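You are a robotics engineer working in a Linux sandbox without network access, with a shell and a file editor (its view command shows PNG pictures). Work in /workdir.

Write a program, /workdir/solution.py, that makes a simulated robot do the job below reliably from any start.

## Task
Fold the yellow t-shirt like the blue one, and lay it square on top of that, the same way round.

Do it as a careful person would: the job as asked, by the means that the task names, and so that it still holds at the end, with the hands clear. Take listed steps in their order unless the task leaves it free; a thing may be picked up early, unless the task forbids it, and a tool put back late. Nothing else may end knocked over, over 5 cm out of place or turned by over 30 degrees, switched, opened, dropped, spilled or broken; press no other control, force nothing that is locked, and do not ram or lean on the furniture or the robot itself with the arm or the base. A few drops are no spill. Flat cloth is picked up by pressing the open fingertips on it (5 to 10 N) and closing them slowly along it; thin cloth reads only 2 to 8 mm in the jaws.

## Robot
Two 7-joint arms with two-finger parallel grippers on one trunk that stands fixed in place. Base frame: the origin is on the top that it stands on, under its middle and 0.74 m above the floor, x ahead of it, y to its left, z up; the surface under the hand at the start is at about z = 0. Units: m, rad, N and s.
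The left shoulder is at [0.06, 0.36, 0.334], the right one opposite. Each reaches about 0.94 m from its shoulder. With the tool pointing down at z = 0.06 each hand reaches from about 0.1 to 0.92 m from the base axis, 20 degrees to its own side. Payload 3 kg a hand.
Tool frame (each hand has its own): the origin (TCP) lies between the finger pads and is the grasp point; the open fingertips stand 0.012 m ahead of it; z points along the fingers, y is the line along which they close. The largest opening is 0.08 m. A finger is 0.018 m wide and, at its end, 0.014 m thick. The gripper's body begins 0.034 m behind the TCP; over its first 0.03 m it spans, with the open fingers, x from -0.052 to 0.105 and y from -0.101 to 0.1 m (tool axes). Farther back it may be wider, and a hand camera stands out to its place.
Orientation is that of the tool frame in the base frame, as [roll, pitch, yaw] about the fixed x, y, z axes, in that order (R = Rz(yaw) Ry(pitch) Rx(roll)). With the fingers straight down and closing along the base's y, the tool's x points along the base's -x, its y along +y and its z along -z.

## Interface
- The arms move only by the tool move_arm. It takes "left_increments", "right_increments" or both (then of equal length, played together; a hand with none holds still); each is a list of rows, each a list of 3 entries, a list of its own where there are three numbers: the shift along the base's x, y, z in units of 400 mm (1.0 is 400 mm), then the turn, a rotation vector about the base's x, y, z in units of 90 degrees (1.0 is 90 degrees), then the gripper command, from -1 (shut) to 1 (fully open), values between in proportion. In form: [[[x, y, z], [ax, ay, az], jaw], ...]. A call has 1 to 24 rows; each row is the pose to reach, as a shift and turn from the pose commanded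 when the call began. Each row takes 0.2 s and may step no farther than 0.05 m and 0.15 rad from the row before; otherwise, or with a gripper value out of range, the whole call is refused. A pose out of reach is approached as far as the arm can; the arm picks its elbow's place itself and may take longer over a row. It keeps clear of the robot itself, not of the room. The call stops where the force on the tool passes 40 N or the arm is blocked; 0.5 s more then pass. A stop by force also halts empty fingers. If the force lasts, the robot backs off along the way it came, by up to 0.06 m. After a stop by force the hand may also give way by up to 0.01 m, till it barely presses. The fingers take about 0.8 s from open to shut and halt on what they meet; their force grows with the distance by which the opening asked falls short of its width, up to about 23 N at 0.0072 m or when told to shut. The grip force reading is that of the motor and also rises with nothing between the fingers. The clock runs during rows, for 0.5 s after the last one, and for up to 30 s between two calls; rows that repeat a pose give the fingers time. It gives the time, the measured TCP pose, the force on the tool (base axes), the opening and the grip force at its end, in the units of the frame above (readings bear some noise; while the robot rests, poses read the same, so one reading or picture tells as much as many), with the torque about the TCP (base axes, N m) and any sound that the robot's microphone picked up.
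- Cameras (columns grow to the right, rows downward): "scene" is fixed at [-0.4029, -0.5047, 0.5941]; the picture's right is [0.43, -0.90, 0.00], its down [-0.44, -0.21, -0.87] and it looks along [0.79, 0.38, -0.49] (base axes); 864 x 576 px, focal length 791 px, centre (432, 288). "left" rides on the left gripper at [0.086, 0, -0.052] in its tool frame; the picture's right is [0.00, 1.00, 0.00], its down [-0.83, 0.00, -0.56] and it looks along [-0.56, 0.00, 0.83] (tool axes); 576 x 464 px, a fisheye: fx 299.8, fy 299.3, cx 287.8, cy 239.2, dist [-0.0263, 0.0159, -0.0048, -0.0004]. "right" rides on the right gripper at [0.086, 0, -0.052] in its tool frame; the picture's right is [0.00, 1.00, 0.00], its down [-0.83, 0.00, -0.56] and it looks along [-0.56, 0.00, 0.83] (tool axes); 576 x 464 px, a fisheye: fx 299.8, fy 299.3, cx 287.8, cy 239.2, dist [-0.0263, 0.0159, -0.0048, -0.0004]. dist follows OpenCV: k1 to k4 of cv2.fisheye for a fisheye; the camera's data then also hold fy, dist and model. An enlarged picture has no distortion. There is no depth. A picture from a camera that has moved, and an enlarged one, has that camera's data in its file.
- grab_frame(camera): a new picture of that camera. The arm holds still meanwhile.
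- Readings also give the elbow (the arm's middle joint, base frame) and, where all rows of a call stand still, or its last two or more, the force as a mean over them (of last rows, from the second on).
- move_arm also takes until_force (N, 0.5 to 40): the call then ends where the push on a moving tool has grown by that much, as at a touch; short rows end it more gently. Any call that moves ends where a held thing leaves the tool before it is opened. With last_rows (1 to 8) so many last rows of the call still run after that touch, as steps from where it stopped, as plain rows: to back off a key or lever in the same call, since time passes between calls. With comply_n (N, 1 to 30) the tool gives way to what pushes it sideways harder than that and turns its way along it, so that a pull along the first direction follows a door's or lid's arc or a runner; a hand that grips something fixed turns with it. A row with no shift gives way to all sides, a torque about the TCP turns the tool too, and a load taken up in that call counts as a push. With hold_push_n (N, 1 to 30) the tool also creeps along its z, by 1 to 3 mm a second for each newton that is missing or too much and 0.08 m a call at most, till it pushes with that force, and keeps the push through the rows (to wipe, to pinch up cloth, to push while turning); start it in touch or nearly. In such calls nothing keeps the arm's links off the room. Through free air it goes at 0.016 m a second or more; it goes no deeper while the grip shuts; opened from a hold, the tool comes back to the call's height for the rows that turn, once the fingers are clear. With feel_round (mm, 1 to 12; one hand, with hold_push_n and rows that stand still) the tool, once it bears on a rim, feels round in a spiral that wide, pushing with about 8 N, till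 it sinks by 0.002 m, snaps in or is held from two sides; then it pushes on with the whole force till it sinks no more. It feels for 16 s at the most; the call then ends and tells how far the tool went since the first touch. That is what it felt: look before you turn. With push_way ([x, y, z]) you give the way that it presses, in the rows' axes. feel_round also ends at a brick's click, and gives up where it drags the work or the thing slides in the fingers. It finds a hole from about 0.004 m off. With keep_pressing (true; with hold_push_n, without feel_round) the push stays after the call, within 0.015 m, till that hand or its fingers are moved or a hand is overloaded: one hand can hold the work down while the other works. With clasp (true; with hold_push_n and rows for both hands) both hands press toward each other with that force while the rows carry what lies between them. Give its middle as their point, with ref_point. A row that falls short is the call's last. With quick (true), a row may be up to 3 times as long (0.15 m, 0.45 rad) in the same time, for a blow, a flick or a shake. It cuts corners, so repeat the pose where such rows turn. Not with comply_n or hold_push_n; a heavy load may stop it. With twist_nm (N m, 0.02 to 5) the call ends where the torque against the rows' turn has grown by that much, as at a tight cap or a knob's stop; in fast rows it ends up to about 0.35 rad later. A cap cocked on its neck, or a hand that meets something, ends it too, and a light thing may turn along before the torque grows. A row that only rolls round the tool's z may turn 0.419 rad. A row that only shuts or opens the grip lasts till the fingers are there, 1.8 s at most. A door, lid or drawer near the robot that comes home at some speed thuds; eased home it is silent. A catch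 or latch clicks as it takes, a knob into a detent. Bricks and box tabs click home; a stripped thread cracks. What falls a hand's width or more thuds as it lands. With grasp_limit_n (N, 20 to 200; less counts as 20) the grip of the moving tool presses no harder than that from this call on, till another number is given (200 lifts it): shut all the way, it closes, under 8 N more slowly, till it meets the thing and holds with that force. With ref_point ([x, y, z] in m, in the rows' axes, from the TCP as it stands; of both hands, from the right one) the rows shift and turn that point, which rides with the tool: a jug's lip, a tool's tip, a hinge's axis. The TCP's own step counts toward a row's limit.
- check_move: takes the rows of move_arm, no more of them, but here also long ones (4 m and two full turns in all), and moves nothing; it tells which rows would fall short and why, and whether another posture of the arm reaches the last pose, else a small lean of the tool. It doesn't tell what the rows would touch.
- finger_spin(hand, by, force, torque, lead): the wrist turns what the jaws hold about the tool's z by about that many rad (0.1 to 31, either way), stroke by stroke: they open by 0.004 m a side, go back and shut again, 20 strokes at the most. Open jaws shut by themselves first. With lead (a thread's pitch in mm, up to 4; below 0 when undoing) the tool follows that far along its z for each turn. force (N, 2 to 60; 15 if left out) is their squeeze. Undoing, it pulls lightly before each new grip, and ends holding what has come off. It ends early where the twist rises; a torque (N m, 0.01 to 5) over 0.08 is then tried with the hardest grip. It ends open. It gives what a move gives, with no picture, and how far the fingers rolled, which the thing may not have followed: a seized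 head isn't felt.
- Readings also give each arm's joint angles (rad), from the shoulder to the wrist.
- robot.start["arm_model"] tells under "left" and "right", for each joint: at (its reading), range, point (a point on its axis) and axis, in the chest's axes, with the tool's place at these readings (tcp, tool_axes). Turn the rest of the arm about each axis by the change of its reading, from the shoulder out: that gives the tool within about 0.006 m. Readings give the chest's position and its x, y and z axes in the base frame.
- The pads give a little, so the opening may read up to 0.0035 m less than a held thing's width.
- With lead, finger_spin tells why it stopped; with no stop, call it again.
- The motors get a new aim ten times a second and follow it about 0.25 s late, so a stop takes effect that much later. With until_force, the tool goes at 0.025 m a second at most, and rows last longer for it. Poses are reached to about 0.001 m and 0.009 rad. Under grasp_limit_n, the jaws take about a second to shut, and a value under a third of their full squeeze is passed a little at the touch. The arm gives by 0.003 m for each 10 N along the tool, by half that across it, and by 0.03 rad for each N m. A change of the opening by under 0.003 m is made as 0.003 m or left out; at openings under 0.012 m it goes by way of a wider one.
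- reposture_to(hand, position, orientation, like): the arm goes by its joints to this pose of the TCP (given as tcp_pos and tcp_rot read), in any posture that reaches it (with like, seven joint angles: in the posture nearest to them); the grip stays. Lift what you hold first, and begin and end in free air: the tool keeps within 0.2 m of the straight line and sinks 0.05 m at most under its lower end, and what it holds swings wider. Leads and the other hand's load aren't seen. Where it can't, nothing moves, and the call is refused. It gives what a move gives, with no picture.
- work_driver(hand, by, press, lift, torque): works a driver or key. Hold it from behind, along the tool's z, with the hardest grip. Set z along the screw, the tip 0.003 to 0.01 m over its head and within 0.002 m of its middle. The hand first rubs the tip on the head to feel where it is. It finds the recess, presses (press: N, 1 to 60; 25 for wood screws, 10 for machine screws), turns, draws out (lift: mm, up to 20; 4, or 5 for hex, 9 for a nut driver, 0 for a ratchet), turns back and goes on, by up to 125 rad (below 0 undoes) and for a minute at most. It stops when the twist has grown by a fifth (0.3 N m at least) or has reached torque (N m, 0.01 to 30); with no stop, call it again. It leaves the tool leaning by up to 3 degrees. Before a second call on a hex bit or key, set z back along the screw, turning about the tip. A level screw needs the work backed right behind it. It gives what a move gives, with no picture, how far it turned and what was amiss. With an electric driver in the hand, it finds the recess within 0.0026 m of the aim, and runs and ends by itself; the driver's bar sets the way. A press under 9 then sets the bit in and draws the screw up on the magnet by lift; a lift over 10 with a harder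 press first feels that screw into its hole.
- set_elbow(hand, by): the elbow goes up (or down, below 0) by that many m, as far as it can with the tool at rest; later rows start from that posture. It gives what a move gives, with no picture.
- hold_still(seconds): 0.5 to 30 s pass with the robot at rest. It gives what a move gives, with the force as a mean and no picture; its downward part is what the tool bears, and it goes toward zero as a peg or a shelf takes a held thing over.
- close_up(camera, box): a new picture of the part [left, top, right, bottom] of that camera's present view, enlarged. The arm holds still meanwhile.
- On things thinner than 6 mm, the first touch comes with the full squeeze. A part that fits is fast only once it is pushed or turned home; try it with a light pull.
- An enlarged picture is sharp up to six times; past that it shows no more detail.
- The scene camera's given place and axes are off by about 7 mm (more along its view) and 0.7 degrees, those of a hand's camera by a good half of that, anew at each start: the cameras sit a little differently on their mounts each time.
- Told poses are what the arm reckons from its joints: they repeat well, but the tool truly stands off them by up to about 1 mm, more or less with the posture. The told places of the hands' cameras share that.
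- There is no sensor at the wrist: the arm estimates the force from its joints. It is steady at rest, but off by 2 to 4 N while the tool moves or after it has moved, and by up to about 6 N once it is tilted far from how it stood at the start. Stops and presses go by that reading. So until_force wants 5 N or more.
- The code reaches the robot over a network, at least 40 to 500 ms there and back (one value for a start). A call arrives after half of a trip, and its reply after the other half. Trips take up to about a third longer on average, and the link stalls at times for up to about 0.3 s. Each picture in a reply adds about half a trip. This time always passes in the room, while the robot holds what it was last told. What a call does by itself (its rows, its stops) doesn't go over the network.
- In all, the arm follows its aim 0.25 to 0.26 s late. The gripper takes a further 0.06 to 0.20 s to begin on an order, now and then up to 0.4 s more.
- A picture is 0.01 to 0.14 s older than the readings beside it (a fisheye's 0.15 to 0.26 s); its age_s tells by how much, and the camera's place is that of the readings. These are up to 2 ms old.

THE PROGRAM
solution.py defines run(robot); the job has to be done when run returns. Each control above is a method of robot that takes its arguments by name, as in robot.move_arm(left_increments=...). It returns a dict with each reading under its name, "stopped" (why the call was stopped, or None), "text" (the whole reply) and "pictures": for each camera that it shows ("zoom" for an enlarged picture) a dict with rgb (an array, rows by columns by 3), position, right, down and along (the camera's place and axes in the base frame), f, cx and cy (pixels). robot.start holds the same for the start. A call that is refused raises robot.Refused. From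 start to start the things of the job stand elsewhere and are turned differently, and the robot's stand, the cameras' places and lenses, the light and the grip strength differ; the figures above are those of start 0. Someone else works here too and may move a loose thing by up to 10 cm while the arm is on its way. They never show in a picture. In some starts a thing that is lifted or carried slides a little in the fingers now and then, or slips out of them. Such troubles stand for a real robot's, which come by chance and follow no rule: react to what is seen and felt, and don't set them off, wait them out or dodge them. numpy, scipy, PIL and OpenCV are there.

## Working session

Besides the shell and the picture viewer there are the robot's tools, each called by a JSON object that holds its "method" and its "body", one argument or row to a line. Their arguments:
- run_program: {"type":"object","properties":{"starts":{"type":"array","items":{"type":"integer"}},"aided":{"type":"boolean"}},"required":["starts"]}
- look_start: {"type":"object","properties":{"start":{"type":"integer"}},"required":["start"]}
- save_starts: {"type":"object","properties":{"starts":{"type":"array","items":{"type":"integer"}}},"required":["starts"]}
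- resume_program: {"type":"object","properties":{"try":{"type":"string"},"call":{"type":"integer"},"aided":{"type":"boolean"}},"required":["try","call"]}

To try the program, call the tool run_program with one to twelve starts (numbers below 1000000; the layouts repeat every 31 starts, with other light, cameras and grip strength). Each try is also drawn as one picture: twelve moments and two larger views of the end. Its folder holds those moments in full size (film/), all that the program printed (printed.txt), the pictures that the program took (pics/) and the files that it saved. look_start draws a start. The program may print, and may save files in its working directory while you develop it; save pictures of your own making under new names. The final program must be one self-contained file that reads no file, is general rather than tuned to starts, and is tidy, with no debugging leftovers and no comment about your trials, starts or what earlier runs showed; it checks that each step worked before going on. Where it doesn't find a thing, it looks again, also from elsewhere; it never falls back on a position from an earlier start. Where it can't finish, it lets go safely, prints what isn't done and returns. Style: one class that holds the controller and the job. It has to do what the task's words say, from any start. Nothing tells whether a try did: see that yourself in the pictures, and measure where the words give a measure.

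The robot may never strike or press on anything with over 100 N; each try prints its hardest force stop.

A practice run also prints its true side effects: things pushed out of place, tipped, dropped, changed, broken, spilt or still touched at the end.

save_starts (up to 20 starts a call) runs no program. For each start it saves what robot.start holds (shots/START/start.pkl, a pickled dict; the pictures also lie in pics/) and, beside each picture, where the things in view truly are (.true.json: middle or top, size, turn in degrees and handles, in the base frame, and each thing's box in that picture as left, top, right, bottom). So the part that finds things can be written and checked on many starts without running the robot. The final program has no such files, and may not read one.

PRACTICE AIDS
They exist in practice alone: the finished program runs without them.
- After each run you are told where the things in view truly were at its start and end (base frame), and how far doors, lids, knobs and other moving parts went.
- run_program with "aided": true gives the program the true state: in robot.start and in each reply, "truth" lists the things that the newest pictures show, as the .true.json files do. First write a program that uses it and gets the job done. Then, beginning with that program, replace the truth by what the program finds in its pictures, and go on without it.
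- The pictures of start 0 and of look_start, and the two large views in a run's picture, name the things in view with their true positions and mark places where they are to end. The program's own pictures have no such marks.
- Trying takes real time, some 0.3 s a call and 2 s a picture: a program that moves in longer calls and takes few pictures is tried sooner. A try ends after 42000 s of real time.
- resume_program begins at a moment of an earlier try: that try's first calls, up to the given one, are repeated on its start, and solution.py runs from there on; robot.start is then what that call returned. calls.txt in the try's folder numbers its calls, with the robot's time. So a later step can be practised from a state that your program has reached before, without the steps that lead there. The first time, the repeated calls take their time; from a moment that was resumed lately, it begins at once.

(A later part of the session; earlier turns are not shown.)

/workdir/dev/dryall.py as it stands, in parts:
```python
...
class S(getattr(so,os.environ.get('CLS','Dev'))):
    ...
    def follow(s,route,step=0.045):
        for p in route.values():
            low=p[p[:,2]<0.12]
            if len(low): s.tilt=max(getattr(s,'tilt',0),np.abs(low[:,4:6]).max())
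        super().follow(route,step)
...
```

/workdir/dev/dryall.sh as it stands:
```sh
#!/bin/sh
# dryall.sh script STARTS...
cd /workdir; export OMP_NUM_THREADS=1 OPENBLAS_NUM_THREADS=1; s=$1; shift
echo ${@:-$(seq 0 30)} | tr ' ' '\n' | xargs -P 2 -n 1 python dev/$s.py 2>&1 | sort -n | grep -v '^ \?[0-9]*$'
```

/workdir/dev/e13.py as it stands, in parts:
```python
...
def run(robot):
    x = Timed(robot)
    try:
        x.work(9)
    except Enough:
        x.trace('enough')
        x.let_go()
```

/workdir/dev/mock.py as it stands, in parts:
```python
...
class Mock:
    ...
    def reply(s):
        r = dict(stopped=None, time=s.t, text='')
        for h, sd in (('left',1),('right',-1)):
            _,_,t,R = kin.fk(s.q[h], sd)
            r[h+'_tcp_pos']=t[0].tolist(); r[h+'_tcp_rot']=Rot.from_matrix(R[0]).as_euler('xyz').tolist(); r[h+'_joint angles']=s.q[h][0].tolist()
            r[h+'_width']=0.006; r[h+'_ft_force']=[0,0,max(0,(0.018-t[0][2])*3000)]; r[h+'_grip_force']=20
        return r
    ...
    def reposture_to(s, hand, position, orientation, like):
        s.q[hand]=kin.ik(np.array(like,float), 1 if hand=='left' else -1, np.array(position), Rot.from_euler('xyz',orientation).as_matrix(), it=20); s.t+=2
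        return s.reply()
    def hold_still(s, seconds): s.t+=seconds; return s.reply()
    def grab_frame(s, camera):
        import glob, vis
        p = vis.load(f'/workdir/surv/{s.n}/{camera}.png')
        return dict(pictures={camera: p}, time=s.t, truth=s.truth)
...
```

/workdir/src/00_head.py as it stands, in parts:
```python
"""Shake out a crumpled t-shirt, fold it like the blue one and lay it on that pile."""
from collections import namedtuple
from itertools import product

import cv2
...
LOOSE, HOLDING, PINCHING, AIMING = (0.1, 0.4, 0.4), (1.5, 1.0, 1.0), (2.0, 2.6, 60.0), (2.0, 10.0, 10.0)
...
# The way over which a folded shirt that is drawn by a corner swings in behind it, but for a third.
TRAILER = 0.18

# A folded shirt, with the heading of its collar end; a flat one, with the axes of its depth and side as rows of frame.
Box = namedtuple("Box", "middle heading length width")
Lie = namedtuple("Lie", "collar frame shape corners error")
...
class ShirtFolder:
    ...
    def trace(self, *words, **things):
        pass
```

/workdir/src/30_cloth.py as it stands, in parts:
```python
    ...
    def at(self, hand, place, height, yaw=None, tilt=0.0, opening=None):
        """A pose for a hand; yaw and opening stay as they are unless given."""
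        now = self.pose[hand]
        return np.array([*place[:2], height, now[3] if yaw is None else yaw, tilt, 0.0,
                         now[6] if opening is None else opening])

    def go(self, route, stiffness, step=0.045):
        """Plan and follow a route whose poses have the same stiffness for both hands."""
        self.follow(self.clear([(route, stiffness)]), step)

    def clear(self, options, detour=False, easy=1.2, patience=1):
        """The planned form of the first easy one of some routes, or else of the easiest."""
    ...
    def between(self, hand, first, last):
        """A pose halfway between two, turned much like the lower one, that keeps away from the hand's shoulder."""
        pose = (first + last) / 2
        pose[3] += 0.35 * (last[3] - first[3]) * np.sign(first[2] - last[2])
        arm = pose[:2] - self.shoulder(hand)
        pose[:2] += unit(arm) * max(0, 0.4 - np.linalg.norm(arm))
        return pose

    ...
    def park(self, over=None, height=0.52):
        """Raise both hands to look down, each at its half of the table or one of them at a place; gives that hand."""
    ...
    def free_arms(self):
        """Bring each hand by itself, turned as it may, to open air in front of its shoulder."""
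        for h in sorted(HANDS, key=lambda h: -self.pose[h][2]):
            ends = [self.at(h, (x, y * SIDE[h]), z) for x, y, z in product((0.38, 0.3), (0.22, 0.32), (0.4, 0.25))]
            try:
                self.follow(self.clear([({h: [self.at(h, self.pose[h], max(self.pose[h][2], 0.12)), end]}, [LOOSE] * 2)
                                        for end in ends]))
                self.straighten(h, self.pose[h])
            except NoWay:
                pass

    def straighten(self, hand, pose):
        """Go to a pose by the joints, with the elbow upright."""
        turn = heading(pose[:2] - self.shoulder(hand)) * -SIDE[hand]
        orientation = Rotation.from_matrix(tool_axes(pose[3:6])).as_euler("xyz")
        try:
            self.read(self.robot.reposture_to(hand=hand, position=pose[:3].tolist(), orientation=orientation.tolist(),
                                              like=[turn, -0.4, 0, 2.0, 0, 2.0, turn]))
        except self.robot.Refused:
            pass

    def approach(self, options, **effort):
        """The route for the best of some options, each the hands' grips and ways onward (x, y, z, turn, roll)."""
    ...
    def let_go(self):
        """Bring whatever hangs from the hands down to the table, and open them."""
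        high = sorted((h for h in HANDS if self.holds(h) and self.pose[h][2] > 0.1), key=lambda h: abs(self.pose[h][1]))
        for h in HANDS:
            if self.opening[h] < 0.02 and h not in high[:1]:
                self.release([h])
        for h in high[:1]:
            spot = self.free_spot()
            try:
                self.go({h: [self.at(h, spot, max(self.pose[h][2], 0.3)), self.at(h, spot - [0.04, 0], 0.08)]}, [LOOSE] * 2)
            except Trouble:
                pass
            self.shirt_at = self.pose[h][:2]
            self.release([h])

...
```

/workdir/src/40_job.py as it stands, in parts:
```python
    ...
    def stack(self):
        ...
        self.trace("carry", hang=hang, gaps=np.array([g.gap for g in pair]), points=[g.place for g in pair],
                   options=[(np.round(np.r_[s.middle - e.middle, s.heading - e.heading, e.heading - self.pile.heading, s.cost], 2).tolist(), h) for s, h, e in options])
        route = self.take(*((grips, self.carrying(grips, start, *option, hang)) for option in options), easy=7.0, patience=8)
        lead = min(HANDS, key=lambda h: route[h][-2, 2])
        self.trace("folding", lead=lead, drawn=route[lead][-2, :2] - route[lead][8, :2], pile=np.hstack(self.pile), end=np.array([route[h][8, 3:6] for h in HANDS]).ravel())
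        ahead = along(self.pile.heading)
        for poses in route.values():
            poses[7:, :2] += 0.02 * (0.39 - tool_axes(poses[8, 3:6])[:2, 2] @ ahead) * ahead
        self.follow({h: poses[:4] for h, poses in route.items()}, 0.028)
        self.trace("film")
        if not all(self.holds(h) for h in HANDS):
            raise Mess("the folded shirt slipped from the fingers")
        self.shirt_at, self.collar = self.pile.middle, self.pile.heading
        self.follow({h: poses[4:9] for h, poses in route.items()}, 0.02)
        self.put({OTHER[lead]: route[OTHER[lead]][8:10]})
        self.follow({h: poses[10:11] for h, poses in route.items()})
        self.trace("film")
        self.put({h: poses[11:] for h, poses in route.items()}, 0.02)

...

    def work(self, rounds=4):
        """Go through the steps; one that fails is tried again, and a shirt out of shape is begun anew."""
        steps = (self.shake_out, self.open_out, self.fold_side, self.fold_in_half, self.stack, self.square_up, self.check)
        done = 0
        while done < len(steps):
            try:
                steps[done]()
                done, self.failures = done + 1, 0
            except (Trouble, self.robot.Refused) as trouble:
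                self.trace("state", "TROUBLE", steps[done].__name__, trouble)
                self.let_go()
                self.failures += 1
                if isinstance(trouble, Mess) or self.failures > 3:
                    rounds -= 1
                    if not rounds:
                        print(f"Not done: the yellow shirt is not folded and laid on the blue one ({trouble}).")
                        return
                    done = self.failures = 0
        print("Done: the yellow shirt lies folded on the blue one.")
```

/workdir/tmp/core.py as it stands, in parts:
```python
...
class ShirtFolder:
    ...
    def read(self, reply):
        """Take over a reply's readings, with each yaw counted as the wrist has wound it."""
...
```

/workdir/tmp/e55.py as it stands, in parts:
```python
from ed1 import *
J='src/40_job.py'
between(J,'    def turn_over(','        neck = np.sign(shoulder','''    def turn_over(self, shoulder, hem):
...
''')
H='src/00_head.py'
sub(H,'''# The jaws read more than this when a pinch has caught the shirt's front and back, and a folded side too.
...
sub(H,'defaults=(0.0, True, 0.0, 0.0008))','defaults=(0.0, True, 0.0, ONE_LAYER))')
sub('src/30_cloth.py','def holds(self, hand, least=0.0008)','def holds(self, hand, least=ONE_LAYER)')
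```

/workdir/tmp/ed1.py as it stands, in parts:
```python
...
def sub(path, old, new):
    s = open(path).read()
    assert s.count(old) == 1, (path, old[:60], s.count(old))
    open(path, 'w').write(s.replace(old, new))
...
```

View /workdir/tmp/a.png

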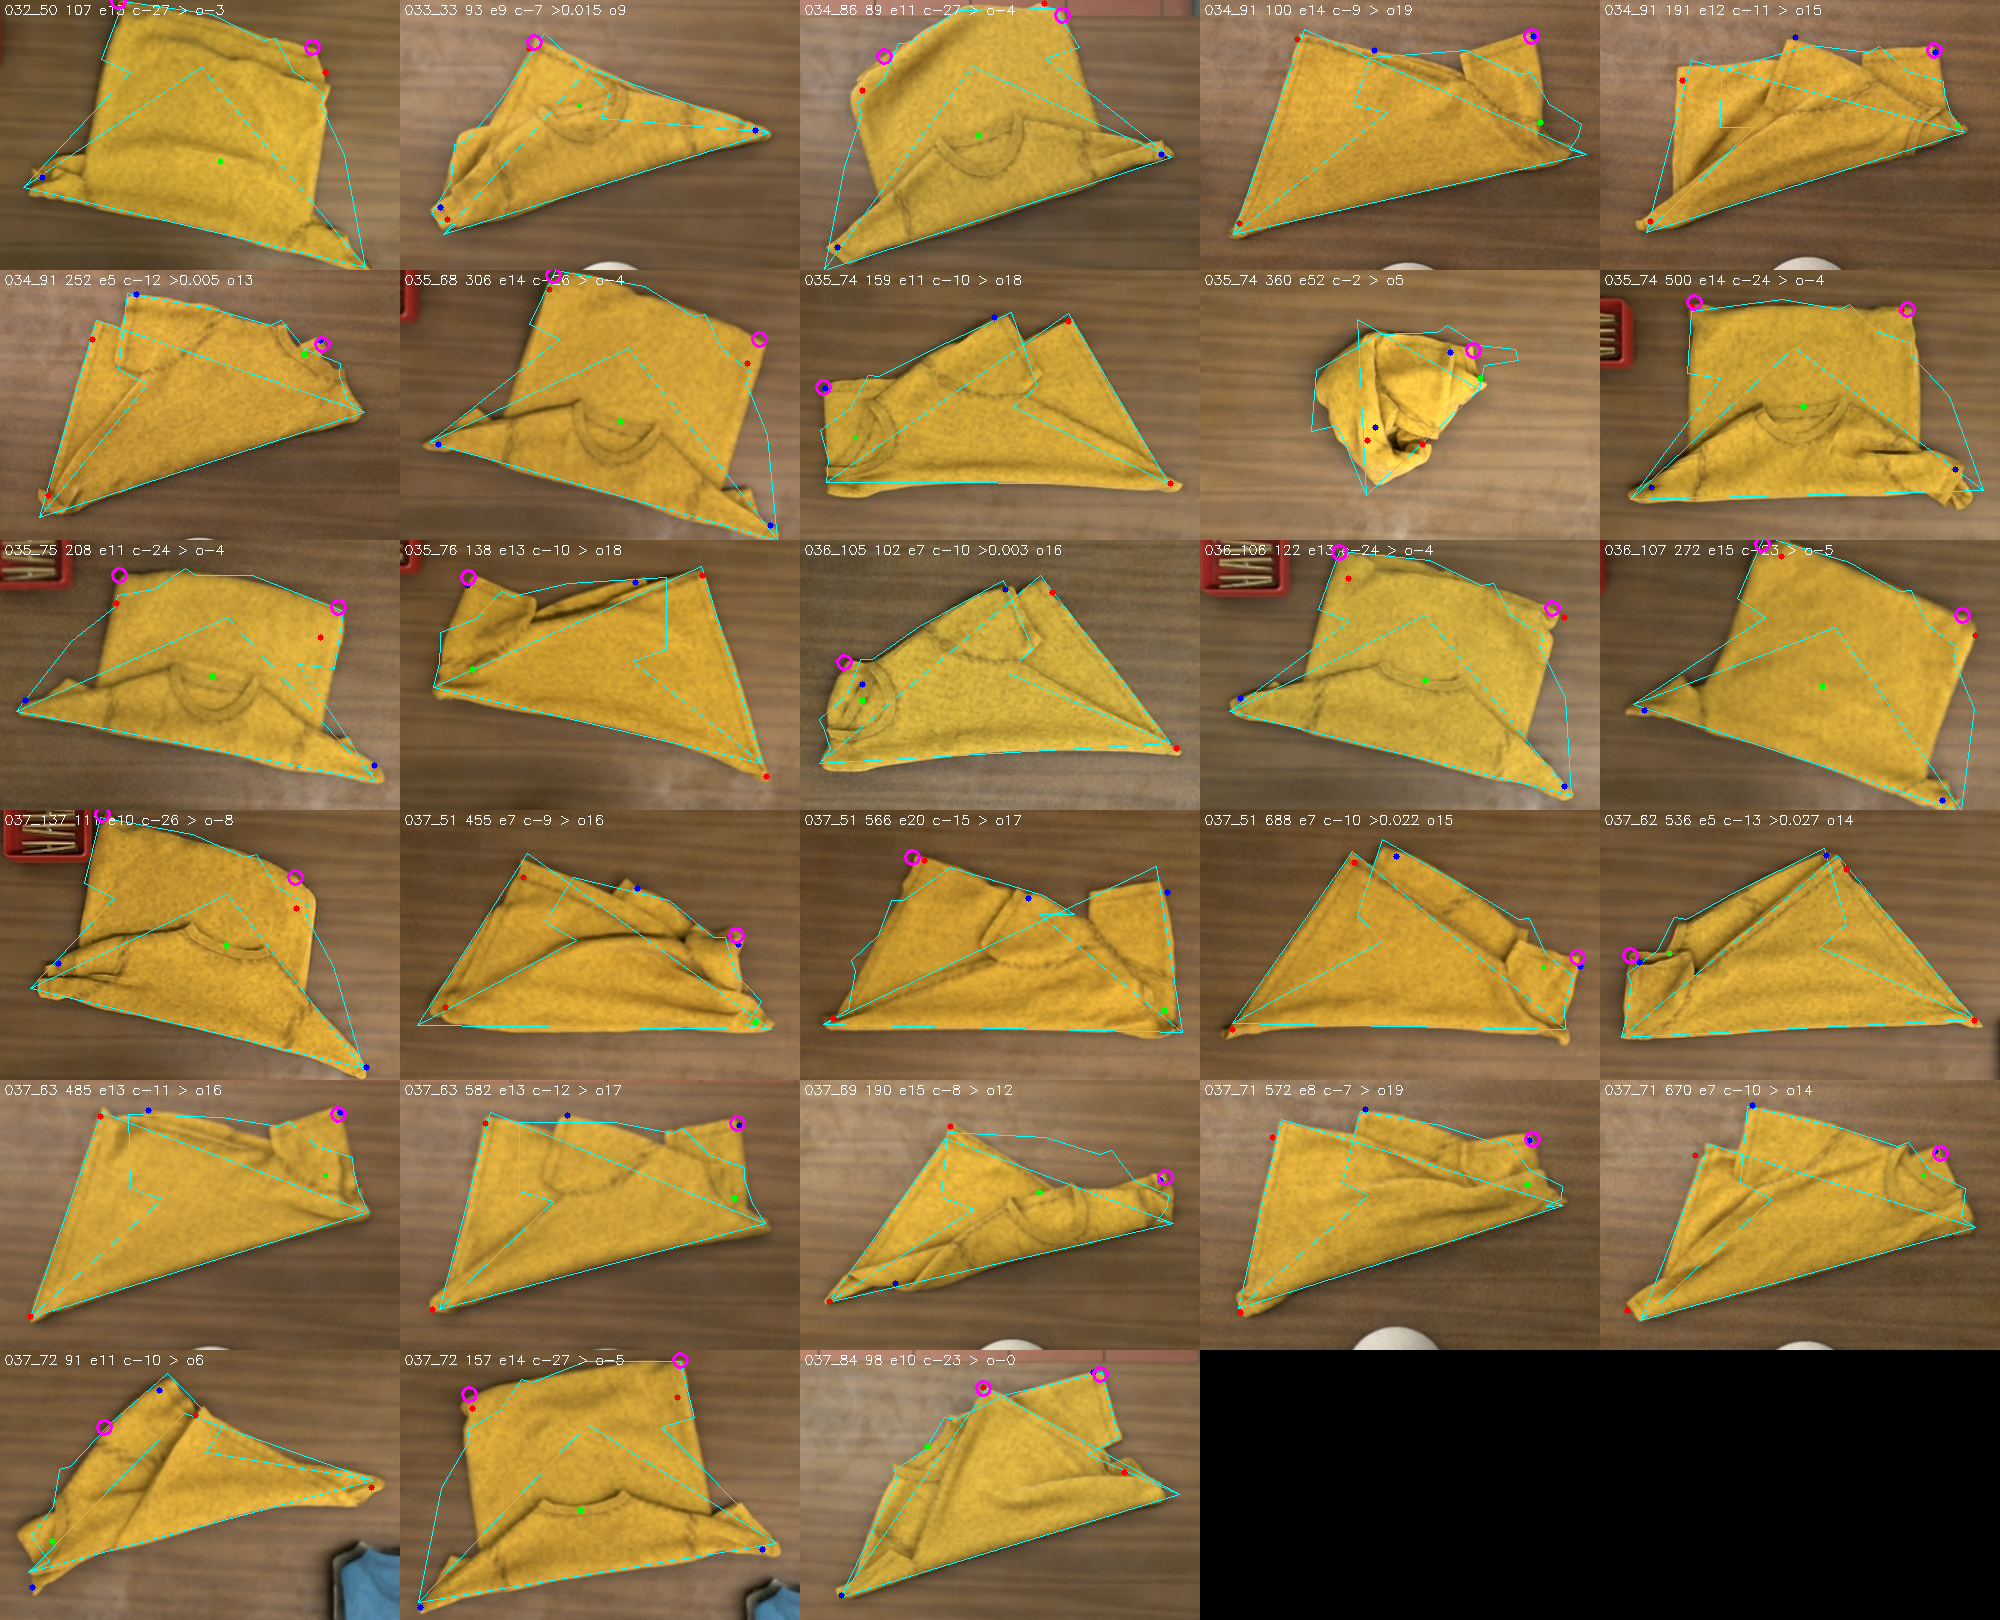

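```bash
cd /workdir && cat > tmp/e56.py <<'EOF'
from ed1 import *
J='src/40_job.py'
sub(J,'''        self.follow({h: poses[:4] for h, poses in route.items()}, 0.028)
        self.trace("film")
''','''        self.follow({h: poses[:4] for h, poses in route.items()}, 0.028)
        self.read(self.robot.hold_still(seconds=1.5))
        self.trace("film")
''')
between(J,'    def work(',None,'''    def work(self):
        """Go through the steps; one that fails is tried again, and a shirt out of shape is begun anew."""
        steps = (self.shake_out, self.open_out, self.fold_side, self.fold_in_half, self.stack, self.square_up, self.check)
        done = 0
        while done < len(steps):
            try:
                steps[done]()
                done, self.failures = done + 1, 0
            except (Trouble, self.robot.Refused) as trouble:
                print(f"Step {steps[done].__name__} has failed: {trouble}.")
                self.trace("state", "TROUBLE", steps[done].__name__, trouble)
                self.let_go()
                self.failures += 1
                if isinstance(trouble, Mess) or self.failures > 3:
                    if self.state["time"] > PATIENCE:
                        return self.give_up()
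                    done = self.failures = 0
        print("Done: the yellow shirt lies folded on the blue one.")

    def give_up(self):
        """Raise the open hands clear of everything, and say what is left undone."""
        with suppress(Trouble, self.robot.Refused):
            self.park()
        print("Not done: the yellow shirt does not lie neatly folded on the blue one.")
''')
H='src/00_head.py'
sub(H,'from collections import namedtuple\n','from collections import namedtuple\nfrom contextlib import suppress\n')
sub(H,'TRAILER = 0.18\n','TRAILER = 0.18\n# The time in seconds after which the shirt is not begun anew.\nPATIENCE = 4000\n')
C='src/30_cloth.py'
sub(C,'''            try:
                self.follow(self.clear([({h: [self.at(h, self.pose[h], max(self.pose[h][2], 0.12)), end]}, [LOOSE] * 2)
                                        for end in ends]))
                self.straighten(h, self.pose[h])
            except NoWay:
                pass
''','''            risen = self.at(h, self.pose[h], max(self.pose[h][2], 0.12))
            with suppress(NoWay):
                self.follow(self.clear([({h: [risen, end]}, [LOOSE] * 2) for end in ends]))
                self.straighten(h, self.pose[h])
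''')
sub(C,'''        try:
            self.read(self.robot.reposture_to(hand=hand, position=pose[:3].tolist(), orientation=orientation.tolist(),
                                              like=[turn, -0.4, 0, 2.0, 0, 2.0, turn]))
        except self.robot.Refused:
            pass
''','''        with suppress(self.robot.Refused):
            self.read(self.robot.reposture_to(hand=hand, position=pose[:3].tolist(), orientation=orientation.tolist(),
                                              like=[turn, -0.4, 0, 2.0, 0, 2.0, turn]))
''')
sub(C,'''            try:
                self.go({h: [self.at(h, spot, max(self.pose[h][2], 0.3)), self.at(h, spot - [0.04, 0], 0.08)]}, [LOOSE] * 2)
            except Trouble:
                pass
''','''            way = [self.at(h, spot, max(self.pose[h][2], 0.3)), self.at(h, spot - [0.04, 0], 0.08)]
            with suppress(Trouble, self.robot.Refused):
                self.go({h: way}, [LOOSE] * 2)
''')
EOF
PYTHONPATH=tmp python tmp/e56.py; sed -i 's/x.work(9)/x.work()/' dev/e13.py; dev/build.sh dev/e13.py; cat dev/dryearly.py; cat dev/dryall.py; ls dev
```

```text
"""kinematic dry run of the early stages with synthetic masks"""
import sys, os, time; sys.path[:0]=['/workdir/dev','/workdir']
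import numpy as np, cv2
import solution as so; from mock import Mock
from solution import *
def poly(c):
    m=np.zeros(MAP.shape[:2],np.uint8); cv2.fillPoly(m,[np.round(((np.array(c)-MAP[0,0])/CELL)[:,::-1]).astype(np.int32)],1); return m>0
class S(Dev):
    mask=None
    def shot(s,*a,**k): pass
    def look(s,height=0):
        if s.mask is None:
            s.park(); pictures={h:s.photo(h) for h in HANDS}
            m=s.yellow(np.where(MAP[..., 1:] > 0, *(s.top_view(pictures[h], 0.01) for h in HANDS)))
        else: m=s.mask
        s.park(MAP[m].mean(0)); s.shirt_at=MAP[m].mean(0); s.view=None; return None,m
    def hang_length(s,hand):
        s.nh=getattr(s,'nh',0)+1; s.fake=poly(s.free_spot()+np.array([[-.03,-.05*SIDE[hand]],[.03,0],[.05,.2*SIDE[hand]],[-.05,.2*SIDE[hand]]]))
        return [.33,.45,.47][min(s.nh-1,2)]
    def yellow(s,im):
        f=getattr(s,'fake',None); s.fake=None
        return f if f is not None else super().yellow(im)
    def stretch(s,limit):
        try: super().stretch(limit)
        except Trouble: pass
        return s.span
    def plan(s,*a,**k):
        s.cost,r=super().plan(*a,**k); return s.cost,r
    def clear(s,options,*a,**k):
        s.seen=[]
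        try: r=super().clear(options,*a,**k)
        except NoWay: s.noway+=1; raise
        c,w=min(q for q in s.seen if q[1]<.02); s.worst=max(s.worst,w); s.top=max(getattr(s,'top',0),c); return r
    def trace(s,*w,**k):
        if w[0]=='plan': s.seen.append((k['cost'],k['worst']))
        k.pop('view',None); super().trace(*w,**k)
    def turn_over(s,a,b,slope=0): super().turn_over(a,b,float(os.environ.get('SLOPE',slope)))
    def pick_up(s,*a):
        global line
        h=super().pick_up(*a); line+=f" {h}/{a[2:]} r={np.linalg.norm(s.pose[h][:2]-s.shoulder(h)):.2f}"; return h
    def lay(s,spot,span,depth):
        s.spot=spot; super().lay(spot,span,depth)
for n in map(int,sys.argv[1:]):
    d=f'/workdir/tmp/dry_start{n}'; os.makedirs(d,exist_ok=True); os.chdir(d)
    if os.path.exists('log.txt'): os.remove('log.txt')
    x=S(Mock(n)); x.view=None; line=f'{n:2d}'
    def step(name,f):
        global line
        x.noway=x.worst=x.top=0; t=time.time()
        try: f(); ok=''
        except Trouble as e: ok=' FAIL '+str(e)
        line+=f" | {name} cost {x.top:.1f} worst {x.worst*1e3:.0f} noway {x.noway} {time.time()-t:.0f}s{ok}"
        x.opening={h:.04 for h in HANDS}; x.read(x.robot.reply())
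        return not ok
    x.span=.48
    if step('shake',x.shake_out):
      mid,ang,_=x.spot
      for side in (1,-1):
        c=np.array([(LENGTH,ARMPIT[1]), *x.far_sleeve(ARMPIT[1],0,1), SHOULDER_SEAM*[1,-1], (.12,-.21)])
        fr=axes_of(ang-side*(np.pi/2+.85)).T*[[1],[side]]
        c=c@fr; c+=mid-(c[0]+c[-1])/2
        x.mask=poly(c)&(MAP[...,0]<x.table[0]+.015); x.span=.37; x.shirt_at=mid
        calls=[]
        def hoh(hand,from_corner): calls.append(1); raise Trouble('(flip)')
        x.hand_over_hand=hoh
        x.survey=lambda: x.park()
        x.fit_slanting=lambda m,f=S.fit_slanting: f(x,m)._replace(error=0.005)
        step(f'open{side}',x.open_out)
    print(line,flush=True)
"""kinematic dry run of the late stages on every layout with synthetic masks"""
import sys, os, time; sys.path[:0]=['/workdir/dev','/workdir']
import numpy as np, cv2
import solution as so; from mock import Mock
from solution import *
def poly(c):
    m=np.zeros(MAP.shape[:2],np.uint8); cv2.fillPoly(m,[np.round(((np.array(c)-MAP[0,0])/CELL)[:,::-1]).astype(np.int32)],1); return m>0
class S(getattr(so,os.environ.get('CLS','Dev'))):
    def peek(s,t): pass
    def shot(s,*a,**k): pass
    def look(s,height=0):
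        s.park(MAP[s.mask].mean(0)); s.shirt_at=MAP[s.mask].mean(0); s.view=None; return None,s.mask
    def end_shift(s,*a): return np.zeros(2)
    def neckline(s,*a): return 0.1,np.zeros(2)
    def blue_shows(s,side):
        s.park(s.pile.middle + axes_of(s.pile.heading) @ [0, side * 0.33], 0.3); return 1
    def follow(s,route,step=0.045):
        for p in route.values():
            low=p[p[:,2]<0.12]
            if len(low): s.tilt=max(getattr(s,'tilt',0),np.abs(low[:,4:6]).max())
        super().follow(route,step)
    def plan(s,*a,**k):
        s.cost,r=super().plan(*a,**k); return s.cost,r
    def clear(s,options,*a,**k):
        s.seen=[]
        try: r=super().clear(options,*a,**k)
        except NoWay: s.noway+=1; raise
        c,w=min(q for q in s.seen if q[1]<.02); s.note+=f' {c:.1f}'; s.worst=max(s.worst,w); s.top=max(getattr(s,'top',0),c); return r
    def trace(s,*w,**k):
        if w[0]=='plan': s.seen.append((k['cost'],k['worst']))
        if w[0]=='film': return
        if w[0]=='folding': s.note+=f" end {np.round(k['end'],1).tolist()} c {[round(float(c),1) for c,_ in s.seen]}"
        if w[0]=='stages': s.note+=f" st{np.round(k['best'],2).tolist()}"
        k.pop('view',None); super().trace(*w,**k)
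only=os.environ.get('ONLY','')
for n in map(int,sys.argv[1:]):
    d=f'/workdir/tmp/dry_start{n}'; os.makedirs(d,exist_ok=True); os.chdir(d)
    if os.path.exists('log.txt'): os.remove('log.txt')
    x=S(Mock(n)); x.noway=x.worst=0; x.note=''; x.survey()
    neck=int(os.environ.get('NECK',1)); (mid,ang,c)=x.side_spot(neck); c-=x.side_spot(-neck).cost; line=f'{n:2d} neck {neck} dc {c:.3f} spot {mid.round(2)} {ang:.2f}'
    if c>0.02: continue
    out=along(ang); down=-neck*left_of(out); fr=np.array([down,out]); collar=mid-0.233*down+0.088*out
    flat=np.array([(0.425,-.088),(0.425,.15),*x.far_sleeve(.15,0,1),(0.028,-.088)])
    x.mask=poly(collar+flat@fr)&(MAP[...,0]<x.table[0]+.015)
    def step(name,f):
        global line
        x.noway=x.worst=x.tilt=x.top=0; x.note=''; t=time.time()
        if only and name not in only: return True
        try: f(); ok=''
        except Trouble as e: ok=' FAIL '+str(e)
        line+=f" | {name}{x.note} cost {x.top:.1f} worst {x.worst*1e3:.0f} tilt {x.tilt:.2f} noway {x.noway} {time.time()-t:.0f}s{ok}" if (ok or x.noway or x.worst>.009 or x.tilt>.55 or name in ('half','stack')) else ''
        x.opening={h:.04 for h in HANDS}; x.read(x.robot.reply())
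        return not ok
    step('side',x.fold_side)
    x.collar=heading(-down)
    x.mask=poly(collar+np.array([(0.42,-.083),(0.42,.08),(.028,.083),*COLLAR,(.028,-.088)])@fr)
    step('half',x.fold_in_half)
    x.mask=poly(x.rim_of(Box(x.shirt_at,x.collar,.207,.172))); line+=f' at {x.shirt_at.round(2)}'
    step('stack',x.stack)

    print(line,flush=True)
aims.py
base.py
build.sh
carry.py
corners.py
crop.py
devbase.py
direct.py
dry.py
dryall.py
dryall.sh
dryearly.py
e1.py
e10.py
e11.py
e12.py
e13.py
e14.py
e15.py
e16.py
e17.py
e2.py
e3.py
e4.py
e5.py
e6.py
e7.py
e8.py
e9.py
endpile.py
first.py
fits.py
flaps.py
held.py
kin.py
lg.sh
lies.py
lieview.py
m.py
middraw.py
mock.py
mont.py
necks.py
necktest.py
neckview.py
oncheck.py
pileerr.py
presses.py
res.py
seq.py
side.py
slant.py
slants.py
slantview.py
spikes.py
spikes2.py
spots.py
stage.py
synth.py
synth2.py
tips.py
turns.py
vis.py
z.py
```

```bash
cd /workdir && sed -i '/def turn_over(s,a,b,slope/d' dev/dryearly.py && grep -n "def " dev/mock.py && python - <<'EOF'
s=open('/workdir/dev/mock.py').read()
if 'hold_still' not in s:
    s=s.replace('    def grab_frame','    def hold_still(s,seconds): return s.reply()\n    def grab_frame',1)
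    open('/workdir/dev/mock.py','w').write(s)
EOF
time dev/dryall.sh dryearly 2>&1 | cut -c1-260
```

```text
7:    def __init__(s, start):
11:    def reply(s):
18:    def move_arm(s, **kw):
33:    def reposture_to(s, hand, position, orientation, like):
36:    def hold_still(s, seconds): s.t+=seconds; return s.reply()
37:    def grab_frame(s, camera):
41:    def close_up(s, camera, box):
 0 left/() r=0.61 | shake cost 1.1 worst 3 noway 0 3s | open1 cost 3.4 worst 4 noway 0 5s | open-1 cost 2.0 worst 2 noway 0 4s
 1 left/() r=0.61 | shake cost 0.1 worst 0 noway 0 2s | open1 cost 0.1 worst 0 noway 0 2s FAIL (flip) | open-1 cost 0.5 worst 1 noway 0 4s
 2 left/() r=0.58 | shake cost 0.1 worst 1 noway 0 1s | open1 cost 0.1 worst 0 noway 0 2s FAIL (flip) | open-1 cost 0.5 worst 1 noway 0 4s
 3 left/() r=0.64 | shake cost 0.4 worst 2 noway 0 2s | open1 cost 0.1 worst 0 noway 0 1s FAIL (flip) | open-1 cost 0.5 worst 1 noway 0 4s
 4 left/() r=0.56 | shake cost 0.1 worst 0 noway 0 1s | open1 cost 0.1 worst 0 noway 0 2s FAIL (flip) | open-1 cost 0.5 worst 1 noway 0 4s
 5 left/() r=0.59 | shake cost 0.1 worst 1 noway 0 1s | open1 cost 0.1 worst 0 noway 0 1s FAIL (flip) | open-1 cost 0.5 worst 1 noway 0 4s
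 6 right/() r=0.52 | shake cost 0.5 worst 2 noway 0 1s | open1 cost 1.6 worst 1 noway 0 4s | open-1 cost 0.2 worst 1 noway 0 1s FAIL (flip)
 7 left/() r=0.63 | shake cost 0.1 worst 0 noway 0 2s | open1 cost 0.1 worst 0 noway 0 2s FAIL (flip) | open-1 cost 0.5 worst 1 noway 0 4s
 8 left/() r=0.60 | shake cost 0.1 worst 0 noway 0 1s | open1 cost 0.1 worst 0 noway 0 2s FAIL (flip) | open-1 cost 0.5 worst 1 noway 0 4s
 9 left/() r=0.60 | shake cost 0.1 worst 1 noway 0 1s | open1 cost 0.1 worst 0 noway 0 2s FAIL (flip) | open-1 cost 0.5 worst 1 noway 0 4s
10 left/() r=0.59 | shake cost 1.1 worst 3 noway 0 2s | open1 cost 2.0 worst 3 noway 0 4s | open-1 cost 2.0 worst 2 noway 0 4s
11 left/() r=0.56 | shake cost 1.3 worst 2 noway 0 2s | open1 cost 1.7 worst 2 noway 0 4s | open-1 cost 3.2 worst 6 noway 0 4s
12 left/() r=0.59 | shake cost 1.6 worst 4 noway 0 2s | open1 cost 2.5 worst 2 noway 0 4s | open-1 cost 2.0 worst 2 noway 0 4s
13 left/() r=0.42 | shake cost 0.9 worst 2 noway 0 1s | open1 cost 1.1 worst 1 noway 0 3s | open-1 cost 0.1 worst 1 noway 0 1s FAIL (flip)
14 right/() r=0.53 | shake cost 1.0 worst 3 noway 0 2s | open1 cost 1.8 worst 2 noway 0 4s | open-1 cost 0.1 worst 0 noway 0 1s FAIL (flip)
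15 left/() r=0.57 | shake cost 0.3 worst 2 noway 0 2s | open1 cost 0.1 worst 0 noway 0 1s FAIL (flip) | open-1 cost 0.5 worst 1 noway 0 3s
16 left/() r=0.60 | shake cost 0.1 worst 0 noway 0 1s | open1 cost 0.1 worst 0 noway 0 1s FAIL (flip) | open-1 cost 0.5 worst 1 noway 0 4s
17 left/() r=0.61 | shake cost 0.1 worst 0 noway 0 1s | open1 cost 0.1 worst 0 noway 0 1s FAIL (flip) | open-1 cost 0.5 worst 1 noway 0 4s
18 left/() r=0.68 | shake cost 0.1 worst 0 noway 0 1s | open1 cost 0.1 worst 0 noway 0 1s FAIL (flip) | open-1 cost 0.5 worst 1 noway 0 4s
19 right/() r=0.48 | shake cost 2.5 worst 6 noway 0 2s | open1 cost 1.7 worst 1 noway 0 4s | open-1 cost 0.2 worst 1 noway 0 1s FAIL (flip)
20 left/() r=0.49 | shake cost 1.6 worst 2 noway 0 2s | open1 cost 1.6 worst 1 noway 0 3s | open-1 cost 3.4 worst 3 noway 0 3s
21 left/() r=0.64 | shake cost 0.1 worst 0 noway 0 1s | open1 cost 0.1 worst 0 noway 0 2s FAIL (flip) | open-1 cost 0.5 worst 1 noway 0 4s
22 left/() r=0.63 | shake cost 3.7 worst 9 noway 0 3s | open1 cost 0.1 worst 1 noway 0 1s FAIL (flip) | open-1 cost 0.5 worst 1 noway 0 4s
23 left/() r=0.67 | shake cost 4.5 worst 9 noway 0 2s | open1 cost 0.1 worst 0 noway 0 1s FAIL (flip) | open-1 cost 0.5 worst 1 noway 0 4s
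24 left/() r=0.58 | shake cost 0.1 worst 0 noway 0 1s | open1 cost 0.1 worst 1 noway 0 1s FAIL (flip) | open-1 cost 0.5 worst 1 noway 0 3s
25 left/() r=0.69 | shake cost 0.1 worst 1 noway 0 2s | open1 cost 0.1 worst 1 noway 0 2s FAIL (flip) | open-1 cost 0.5 worst 1 noway 0 4s
26 left/() r=0.43 | shake cost 8.4 worst 9 noway 0 3s | open1 cost 1.7 worst 1 noway 0 4s | open-1 cost 4.8 worst 10 noway 0 2s FAIL (flip)
27 left/() r=0.61 | shake cost 0.1 worst 0 noway 0 2s | open1 cost 0.1 worst 0 noway 0 1s FAIL (flip) | open-1 cost 0.5 worst 1 noway 0 4s
28 left/() r=0.58 | shake cost 2.8 worst 5 noway 0 2s | open1 cost 3.6 worst 3 noway 0 5s | open-1 cost 2.2 worst 3 noway 0 3s
29 left/() r=0.61 | shake cost 0.3 worst 2 noway 0 1s | open1 cost 0.1 worst 0 noway 0 1s FAIL (flip) | open-1 cost 0.5 worst 1 noway 0 3s
30 left/() r=0.52 | shake cost 1.8 worst 5 noway 0 2s | open1 cost 0.1 worst 1 noway 0 1s FAIL (flip) | open-1 cost 0.5 worst 1 noway 0 3s
real	2m1.110s
user	3m53.462s
sys	0m3.369s
```

{"method": "run_program", "body": {
  "starts": [97,98,101,103,108,111,112,114,116,121,130,136],
  "aided": true
}}

```text
start 97: the program ran to its end; ended at 673 s after 234 calls; force stops 0; side effects: none; picture: runs/054_start97/film.png
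truly, at the start (base frame, m): yellow t-shirt middle [0.211, -0.086, 0.022], its own corners (two of the hem, then the upper outer ends) [[0.266, -0.081, 0.003], [0.205, -0.09, 0.002], [0.201, -0.016, 0.001], [0.213, -0.209, 0.001]], the middle of its top edge [0.156, -0.103, 0.002], 22% lying open; folded blue t-shirt middle [0.292, 0.24, 0.031], turned 111.0 degrees; folded white t-shirt middle [0.284, 0.232, 0.01], turned 109.0 degrees
truly, at the end (base frame, m): yellow t-shirt middle [0.301, 0.27, 0.056], its own corners (two of the hem, then the upper outer ends) [[0.215, 0.163, 0.044], [0.187, 0.315, 0.031], [0.257, 0.306, 0.05], [0.241, 0.304, 0.069]], the middle of its top edge [0.202, 0.241, 0.044], 27% lying open; folded blue t-shirt middle [0.292, 0.241, 0.031], turned 111.0 degrees; folded white t-shirt middle [0.284, 0.232, 0.01], turned 109.0 degrees
Step fold_in_half has failed: the shirt's sides are not folded in neatly.
Step check has failed: the shirt is not of the blue one's size.

start 98: the program ran to its end; ended at 366 s after 140 calls; force stops 0; side effects: none; picture: runs/054_start98/film.png
truly, at the start (base frame, m): yellow t-shirt middle [0.292, -0.061, 0.022], its own corners (two of the hem, then the upper outer ends) [[0.336, -0.028, 0.003], [0.289, -0.068, 0.002], [0.246, -0.008, 0.001], [0.36, -0.164, 0.002]], the middle of its top edge [0.255, -0.106, 0.002], 22% lying open; folded blue t-shirt middle [0.314, 0.233, 0.031], turned 82.0 degrees
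truly, at the end (base frame, m): yellow t-shirt middle [0.319, 0.231, 0.055], its own corners (two of the hem, then the upper outer ends) [[0.219, 0.193, 0.048], [0.237, 0.295, 0.046], [0.282, 0.315, 0.057], [0.273, 0.281, 0.07]], the middle of its top edge [0.206, 0.245, 0.043], 28% lying open; folded blue t-shirt middle [0.314, 0.233, 0.031], turned 81.0 degrees; folded white t-shirt middle [0.304, 0.237, 0.01], turned 79.0 degrees
Done: the yellow shirt lies folded on the blue one.

start 101: the program ran to its end; ended at 742 s after 274 calls; force stops 0; side effects: none; picture: runs/054_start101/film.png
truly, at the start (base frame, m): yellow t-shirt middle [0.235, -0.119, 0.022], its own corners (two of the hem, then the upper outer ends) [[0.289, -0.106, 0.003], [0.23, -0.124, 0.002], [0.215, -0.052, 0.001], [0.256, -0.24, 0.001]], the middle of its top edge [0.183, -0.144, 0.002], 22% lying open
truly, at the end (base frame, m): yellow t-shirt middle [0.319, -0.422, 0.007], its own corners (two of the hem, then the upper outer ends) [[0.196, -0.166, 0.008], [0.184, -0.433, 0.007], [0.531, -0.489, -0.025], [0.336, -0.492, 0.007]], the middle of its top edge [0.325, -0.593, 0.002], 55% lying open
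Step check has failed: the shirt is not folded neatly.
Step fold_side has failed: the shirt does not come to lie flat.

start 103: the program ran to its end; ended at 725 s after 249 calls; force stops 0; side effects: sh tee is still touched; picture: runs/054_start103/film.png
truly, at the start (base frame, m): yellow t-shirt middle [0.23, -0.141, 0.022], its own corners (two of the hem, then the upper outer ends) [[0.183, -0.17, 0.003], [0.233, -0.135, 0.002], [0.27, -0.198, 0.001], [0.172, -0.032, 0.002]], the middle of its top edge [0.271, -0.1, 0.002], 22% lying open; folded blue t-shirt middle [0.155, -0.588, 0.031], turned -90.0 degrees; folded white t-shirt middle [0.165, -0.585, 0.01], turned -92.0 degrees
truly, at the end (base frame, m): yellow t-shirt middle [0.343, -0.273, 0.007], its own corners (two of the hem, then the upper outer ends) [[0.521, -0.36, 0.002], [0.338, -0.557, 0.002], [0.467, -0.258, 0.013], [0.381, -0.073, 0.008]], the middle of its top edge [0.253, -0.111, 0.008], 58% lying open; wooden peg middle [0.516, 0.34, 0.012], turned -87.0 degrees; peg tin middle [0.54, 0.34, 0.018], turned -90.0 degrees; wooden peg middle [0.54, 0.34, 0.012], turned 88.0 degrees
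Step shake_out has failed: a hand fell short of its way.
Step stack has failed: a pinch caught too little.
Step stack has failed: a pinch caught too little.
Step stack has failed: a hand fell short of its way.
Step stack has failed: the shirt is not folded neatly.

start 108: the program ran to its end; ended at 774 s after 309 calls; force stops 0; side effects: none; picture: runs/054_start108/film.png
truly, at the start (base frame, m): yellow t-shirt middle [0.256, -0.048, 0.022], its own corners (two of the hem, then the upper outer ends) [[0.302, -0.018, 0.003], [0.253, -0.054, 0.002], [0.214, 0.008, 0.001], [0.316, -0.155, 0.002]], the middle of its top edge [0.216, -0.09, 0.002], 22% lying open; folded blue t-shirt middle [0.295, 0.213, 0.031], turned 70.0 degrees; folded white t-shirt middle [0.285, 0.21, 0.01], turned 68.0 degrees
truly, at the end (base frame, m): yellow t-shirt middle [0.387, -0.406, 0.01], its own corners (two of the hem, then the upper outer ends) [[0.28, -0.332, 0.008], [0.269, -0.323, 0.013], [0.513, -0.39, 0.005], [0.458, -0.463, 0.048]], the middle of its top edge [0.546, -0.435, -0.031], 56% lying open
Step check has failed: the shirt is not folded neatly.
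Step open_out has failed: a pinch caught too little.
Step fold_side has failed: the shirt does not come to lie flat.

start 111: the program ran to its end; ended at 426 s after 144 calls; force stops 0; side effects: none; picture: runs/054_start111/film.png
truly, at the start (base frame, m): yellow t-shirt middle [0.277, -0.188, 0.022], its own corners (two of the hem, then the upper outer ends) [[0.332, -0.188, 0.003], [0.271, -0.192, 0.002], [0.272, -0.118, 0.001], [0.269, -0.311, 0.002]], the middle of its top edge [0.22, -0.201, 0.002], 22% lying open
truly, at the end (base frame, m): yellow t-shirt middle [0.352, 0.218, 0.056], its own corners (two of the hem, then the upper outer ends) [[0.262, 0.139, 0.043], [0.237, 0.277, 0.052], [0.306, 0.243, 0.047], [0.278, 0.237, 0.067]], the middle of its top edge [0.247, 0.217, 0.045], 27% lying open; folded blue t-shirt middle [0.344, 0.222, 0.031], turned 97.0 degrees; folded white t-shirt middle [0.332, 0.212, 0.01], turned 95.0 degrees
Done: the yellow shirt lies folded on the blue one.

start 112: the program ran to its end; ended at 811 s after 303 calls; force stops 0; side effects: none; picture: runs/054_start112/film.png
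truly, at the start (base frame, m): yellow t-shirt middle [0.187, 0.121, 0.022], its own corners (two of the hem, then the upper outer ends) [[0.132, 0.111, 0.003], [0.192, 0.125, 0.002], [0.204, 0.053, 0.001], [0.173, 0.243, 0.002]], the middle of its top edge [0.24, 0.143, 0.002], 22% lying open; wooden peg middle [0.466, 0.69, 0.012], turned -87.0 degrees; wooden peg middle [0.49, 0.69, 0.012], turned 88.0 degrees; peg tin middle [0.49, 0.69, 0.018], turned -90.0 degrees; wooden peg middle [0.513, 0.69, 0.012], turned -92.0 degrees
truly, at the end (base frame, m): yellow t-shirt middle [0.313, 0.361, 0.01], its own corners (two of the hem, then the upper outer ends) [[0.32, 0.161, 0.002], [0.277, 0.206, 0.009], [0.348, 0.446, 0.02], [0.433, 0.398, 0.001]], the middle of its top edge [0.31, 0.559, 0.002], 56% lying open
Step check has failed: the shirt is not folded neatly.

start 114: the program ran to its end; ended at 800 s after 312 calls; force stops 0; side effects: none; picture: runs/054_start114/film.png
truly, at the start (base frame, m): yellow t-shirt middle [0.23, -0.145, 0.022], its own corners (two of the hem, then the upper outer ends) [[0.278, -0.117, 0.003], [0.227, -0.151, 0.002], [0.191, -0.087, 0.001], [0.285, -0.255, 0.002]], the middle of its top edge [0.188, -0.184, 0.002], 22% lying open
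truly, at the end (base frame, m): yellow t-shirt middle [0.318, -0.084, 0.013], its own corners (two of the hem, then the upper outer ends) [[0.295, -0.188, 0.004], [0.336, -0.208, 0.007], [0.379, -0.099, 0.019], [0.363, -0.135, 0.006]], the middle of its top edge [0.32, -0.183, 0.002], 25% lying open
Step check has failed: the shirt is not of the blue one's size.
Step stack has failed: the shirt is not folded neatly.

start 116: the program ran to its end; ended at 409 s after 145 calls; force stops 0; side effects: none; picture: runs/054_start116/film.png
truly, at the start (base frame, m): yellow t-shirt middle [0.287, -0.172, 0.022], its own corners (two of the hem, then the upper outer ends) [[0.342, -0.163, 0.003], [0.282, -0.176, 0.002], [0.272, -0.103, 0.001], [0.298, -0.294, 0.002]], the middle of its top edge [0.233, -0.193, 0.002], 22% lying open; folded blue t-shirt middle [0.243, 0.167, 0.031], turned 65.0 degrees; folded white t-shirt middle [0.234, 0.163, 0.01], turned 62.0 degrees
truly, at the end (base frame, m): yellow t-shirt middle [0.26, 0.17, 0.054], its own corners (two of the hem, then the upper outer ends) [[0.135, 0.167, 0.047], [0.187, 0.262, 0.048], [0.237, 0.23, 0.053], [0.245, 0.233, 0.063]], the middle of its top edge [0.163, 0.218, 0.05], 27% lying open; folded blue t-shirt middle [0.243, 0.167, 0.031], turned 65.0 degrees; folded white t-shirt middle [0.234, 0.163, 0.01], turned 62.0 degrees
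Done: the yellow shirt lies folded on the blue one.

start 121: the program ran to its end; ended at 604 s after 223 calls; force stops 0; side effects: none; picture: runs/054_start121/film.png
truly, at the start (base frame, m): yellow t-shirt middle [0.198, -0.153, 0.022], its own corners (two of the hem, then the upper outer ends) [[0.143, -0.161, 0.003], [0.203, -0.149, 0.002], [0.212, -0.222, 0.001], [0.188, -0.031, 0.002]], the middle of its top edge [0.252, -0.133, 0.002], 22% lying open; folded blue t-shirt middle [0.287, -0.544, 0.031], turned -105.0 degrees; folded white t-shirt middle [0.296, -0.544, 0.01], turned -107.0 degrees
truly, at the end (base frame, m): yellow t-shirt middle [0.407, -0.333, 0.023], its own corners (two of the hem, then the upper outer ends) [[0.36, -0.218, 0.002], [0.434, -0.227, 0.001], [0.466, -0.396, 0.008], [0.382, -0.365, 0.001]], the middle of its top edge [0.405, -0.474, 0.016], 23% lying open; folded blue t-shirt middle [0.287, -0.544, 0.031], turned -105.0 degrees; folded white t-shirt middle [0.296, -0.544, 0.01], turned -107.0 degrees
Step shake_out has failed: the shirt's end did not reach the table.
Step fold_in_half has failed: something stands under a hand.
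Step stack has failed: a hand fell short of its way.
Step check has failed: the shirt is not folded neatly.
Step shake_out has failed: no clear way for the arms.

start 130: the program ran to its end; ended at 691 s after 255 calls; force stops 0; side effects: sh tee is still touched; picture: runs/054_start130/film.png
truly, at the start (base frame, m): yellow t-shirt middle [0.17, 0.088, 0.022], its own corners (two of the hem, then the upper outer ends) [[0.12, 0.064, 0.003], [0.174, 0.094, 0.002], [0.203, 0.026, 0.001], [0.124, 0.202, 0.002]], the middle of its top edge [0.215, 0.124, 0.002], 22% lying open; wooden peg middle [0.516, 0.64, 0.012], turned -87.0 degrees; wooden peg middle [0.54, 0.64, 0.012], turned 88.0 degrees; peg tin middle [0.54, 0.64, 0.018], turned -90.0 degrees; wooden peg middle [0.563, 0.64, 0.012], turned -92.0 degrees
truly, at the end (base frame, m): yellow t-shirt middle [0.387, 0.291, 0.007], its own corners (two of the hem, then the upper outer ends) [[0.492, 0.315, 0.02], [0.325, 0.546, 0.027], [0.531, 0.383, 0.001], [0.25, 0.05, 0.009]], the middle of its top edge [0.482, 0.153, 0.002], 59% lying open; wooden peg middle [0.563, 0.64, 0.012], turned -92.0 degrees; wooden peg middle [0.516, 0.64, 0.012], turned -87.0 degrees; peg tin middle [0.54, 0.64, 0.018], turned -90.0 degrees; wooden peg middle [0.54, 0.64, 0.012], turned 88.0 degrees

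start 136: the program ran to its end; ended at 709 s after 295 calls; force stops 0; side effects: sh tee is still touched; picture: runs/054_start136/film.png
truly, at the start (base frame, m): yellow t-shirt middle [0.18, -0.157, 0.022], its own corners (two of the hem, then the upper outer ends) [[0.124, -0.16, 0.003], [0.186, -0.153, 0.002], [0.188, -0.227, 0.001], [0.181, -0.034, 0.002]], the middle of its top edge [0.235, -0.141, 0.002], 22% lying open; folded blue t-shirt middle [0.317, -0.504, 0.031], turned -59.0 degrees; folded white t-shirt middle [0.323, -0.499, 0.01], turned -62.0 degrees
truly, at the end (base frame, m): yellow t-shirt middle [0.347, -0.019, 0.034], its own corners (two of the hem, then the upper outer ends) [[0.426, -0.061, 0.002], [0.338, -0.114, 0.014], [0.416, -0.032, 0.023], [0.379, -0.03, 0.045]], the middle of its top edge [0.353, -0.054, 0.057], 18% lying open; wooden peg middle [0.516, 0.34, 0.012], turned -87.0 degrees; wooden peg middle [0.54, 0.34, 0.012], turned 88.0 degrees; peg tin middle [0.54, 0.34, 0.018], turned -90.0 degrees; wooden peg middle [0.563, 0.34, 0.012], turned -92.0 degrees
Step shake_out has failed: a hand fell short of its way.
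Step check has failed: the shirt is not folded neatly.
```

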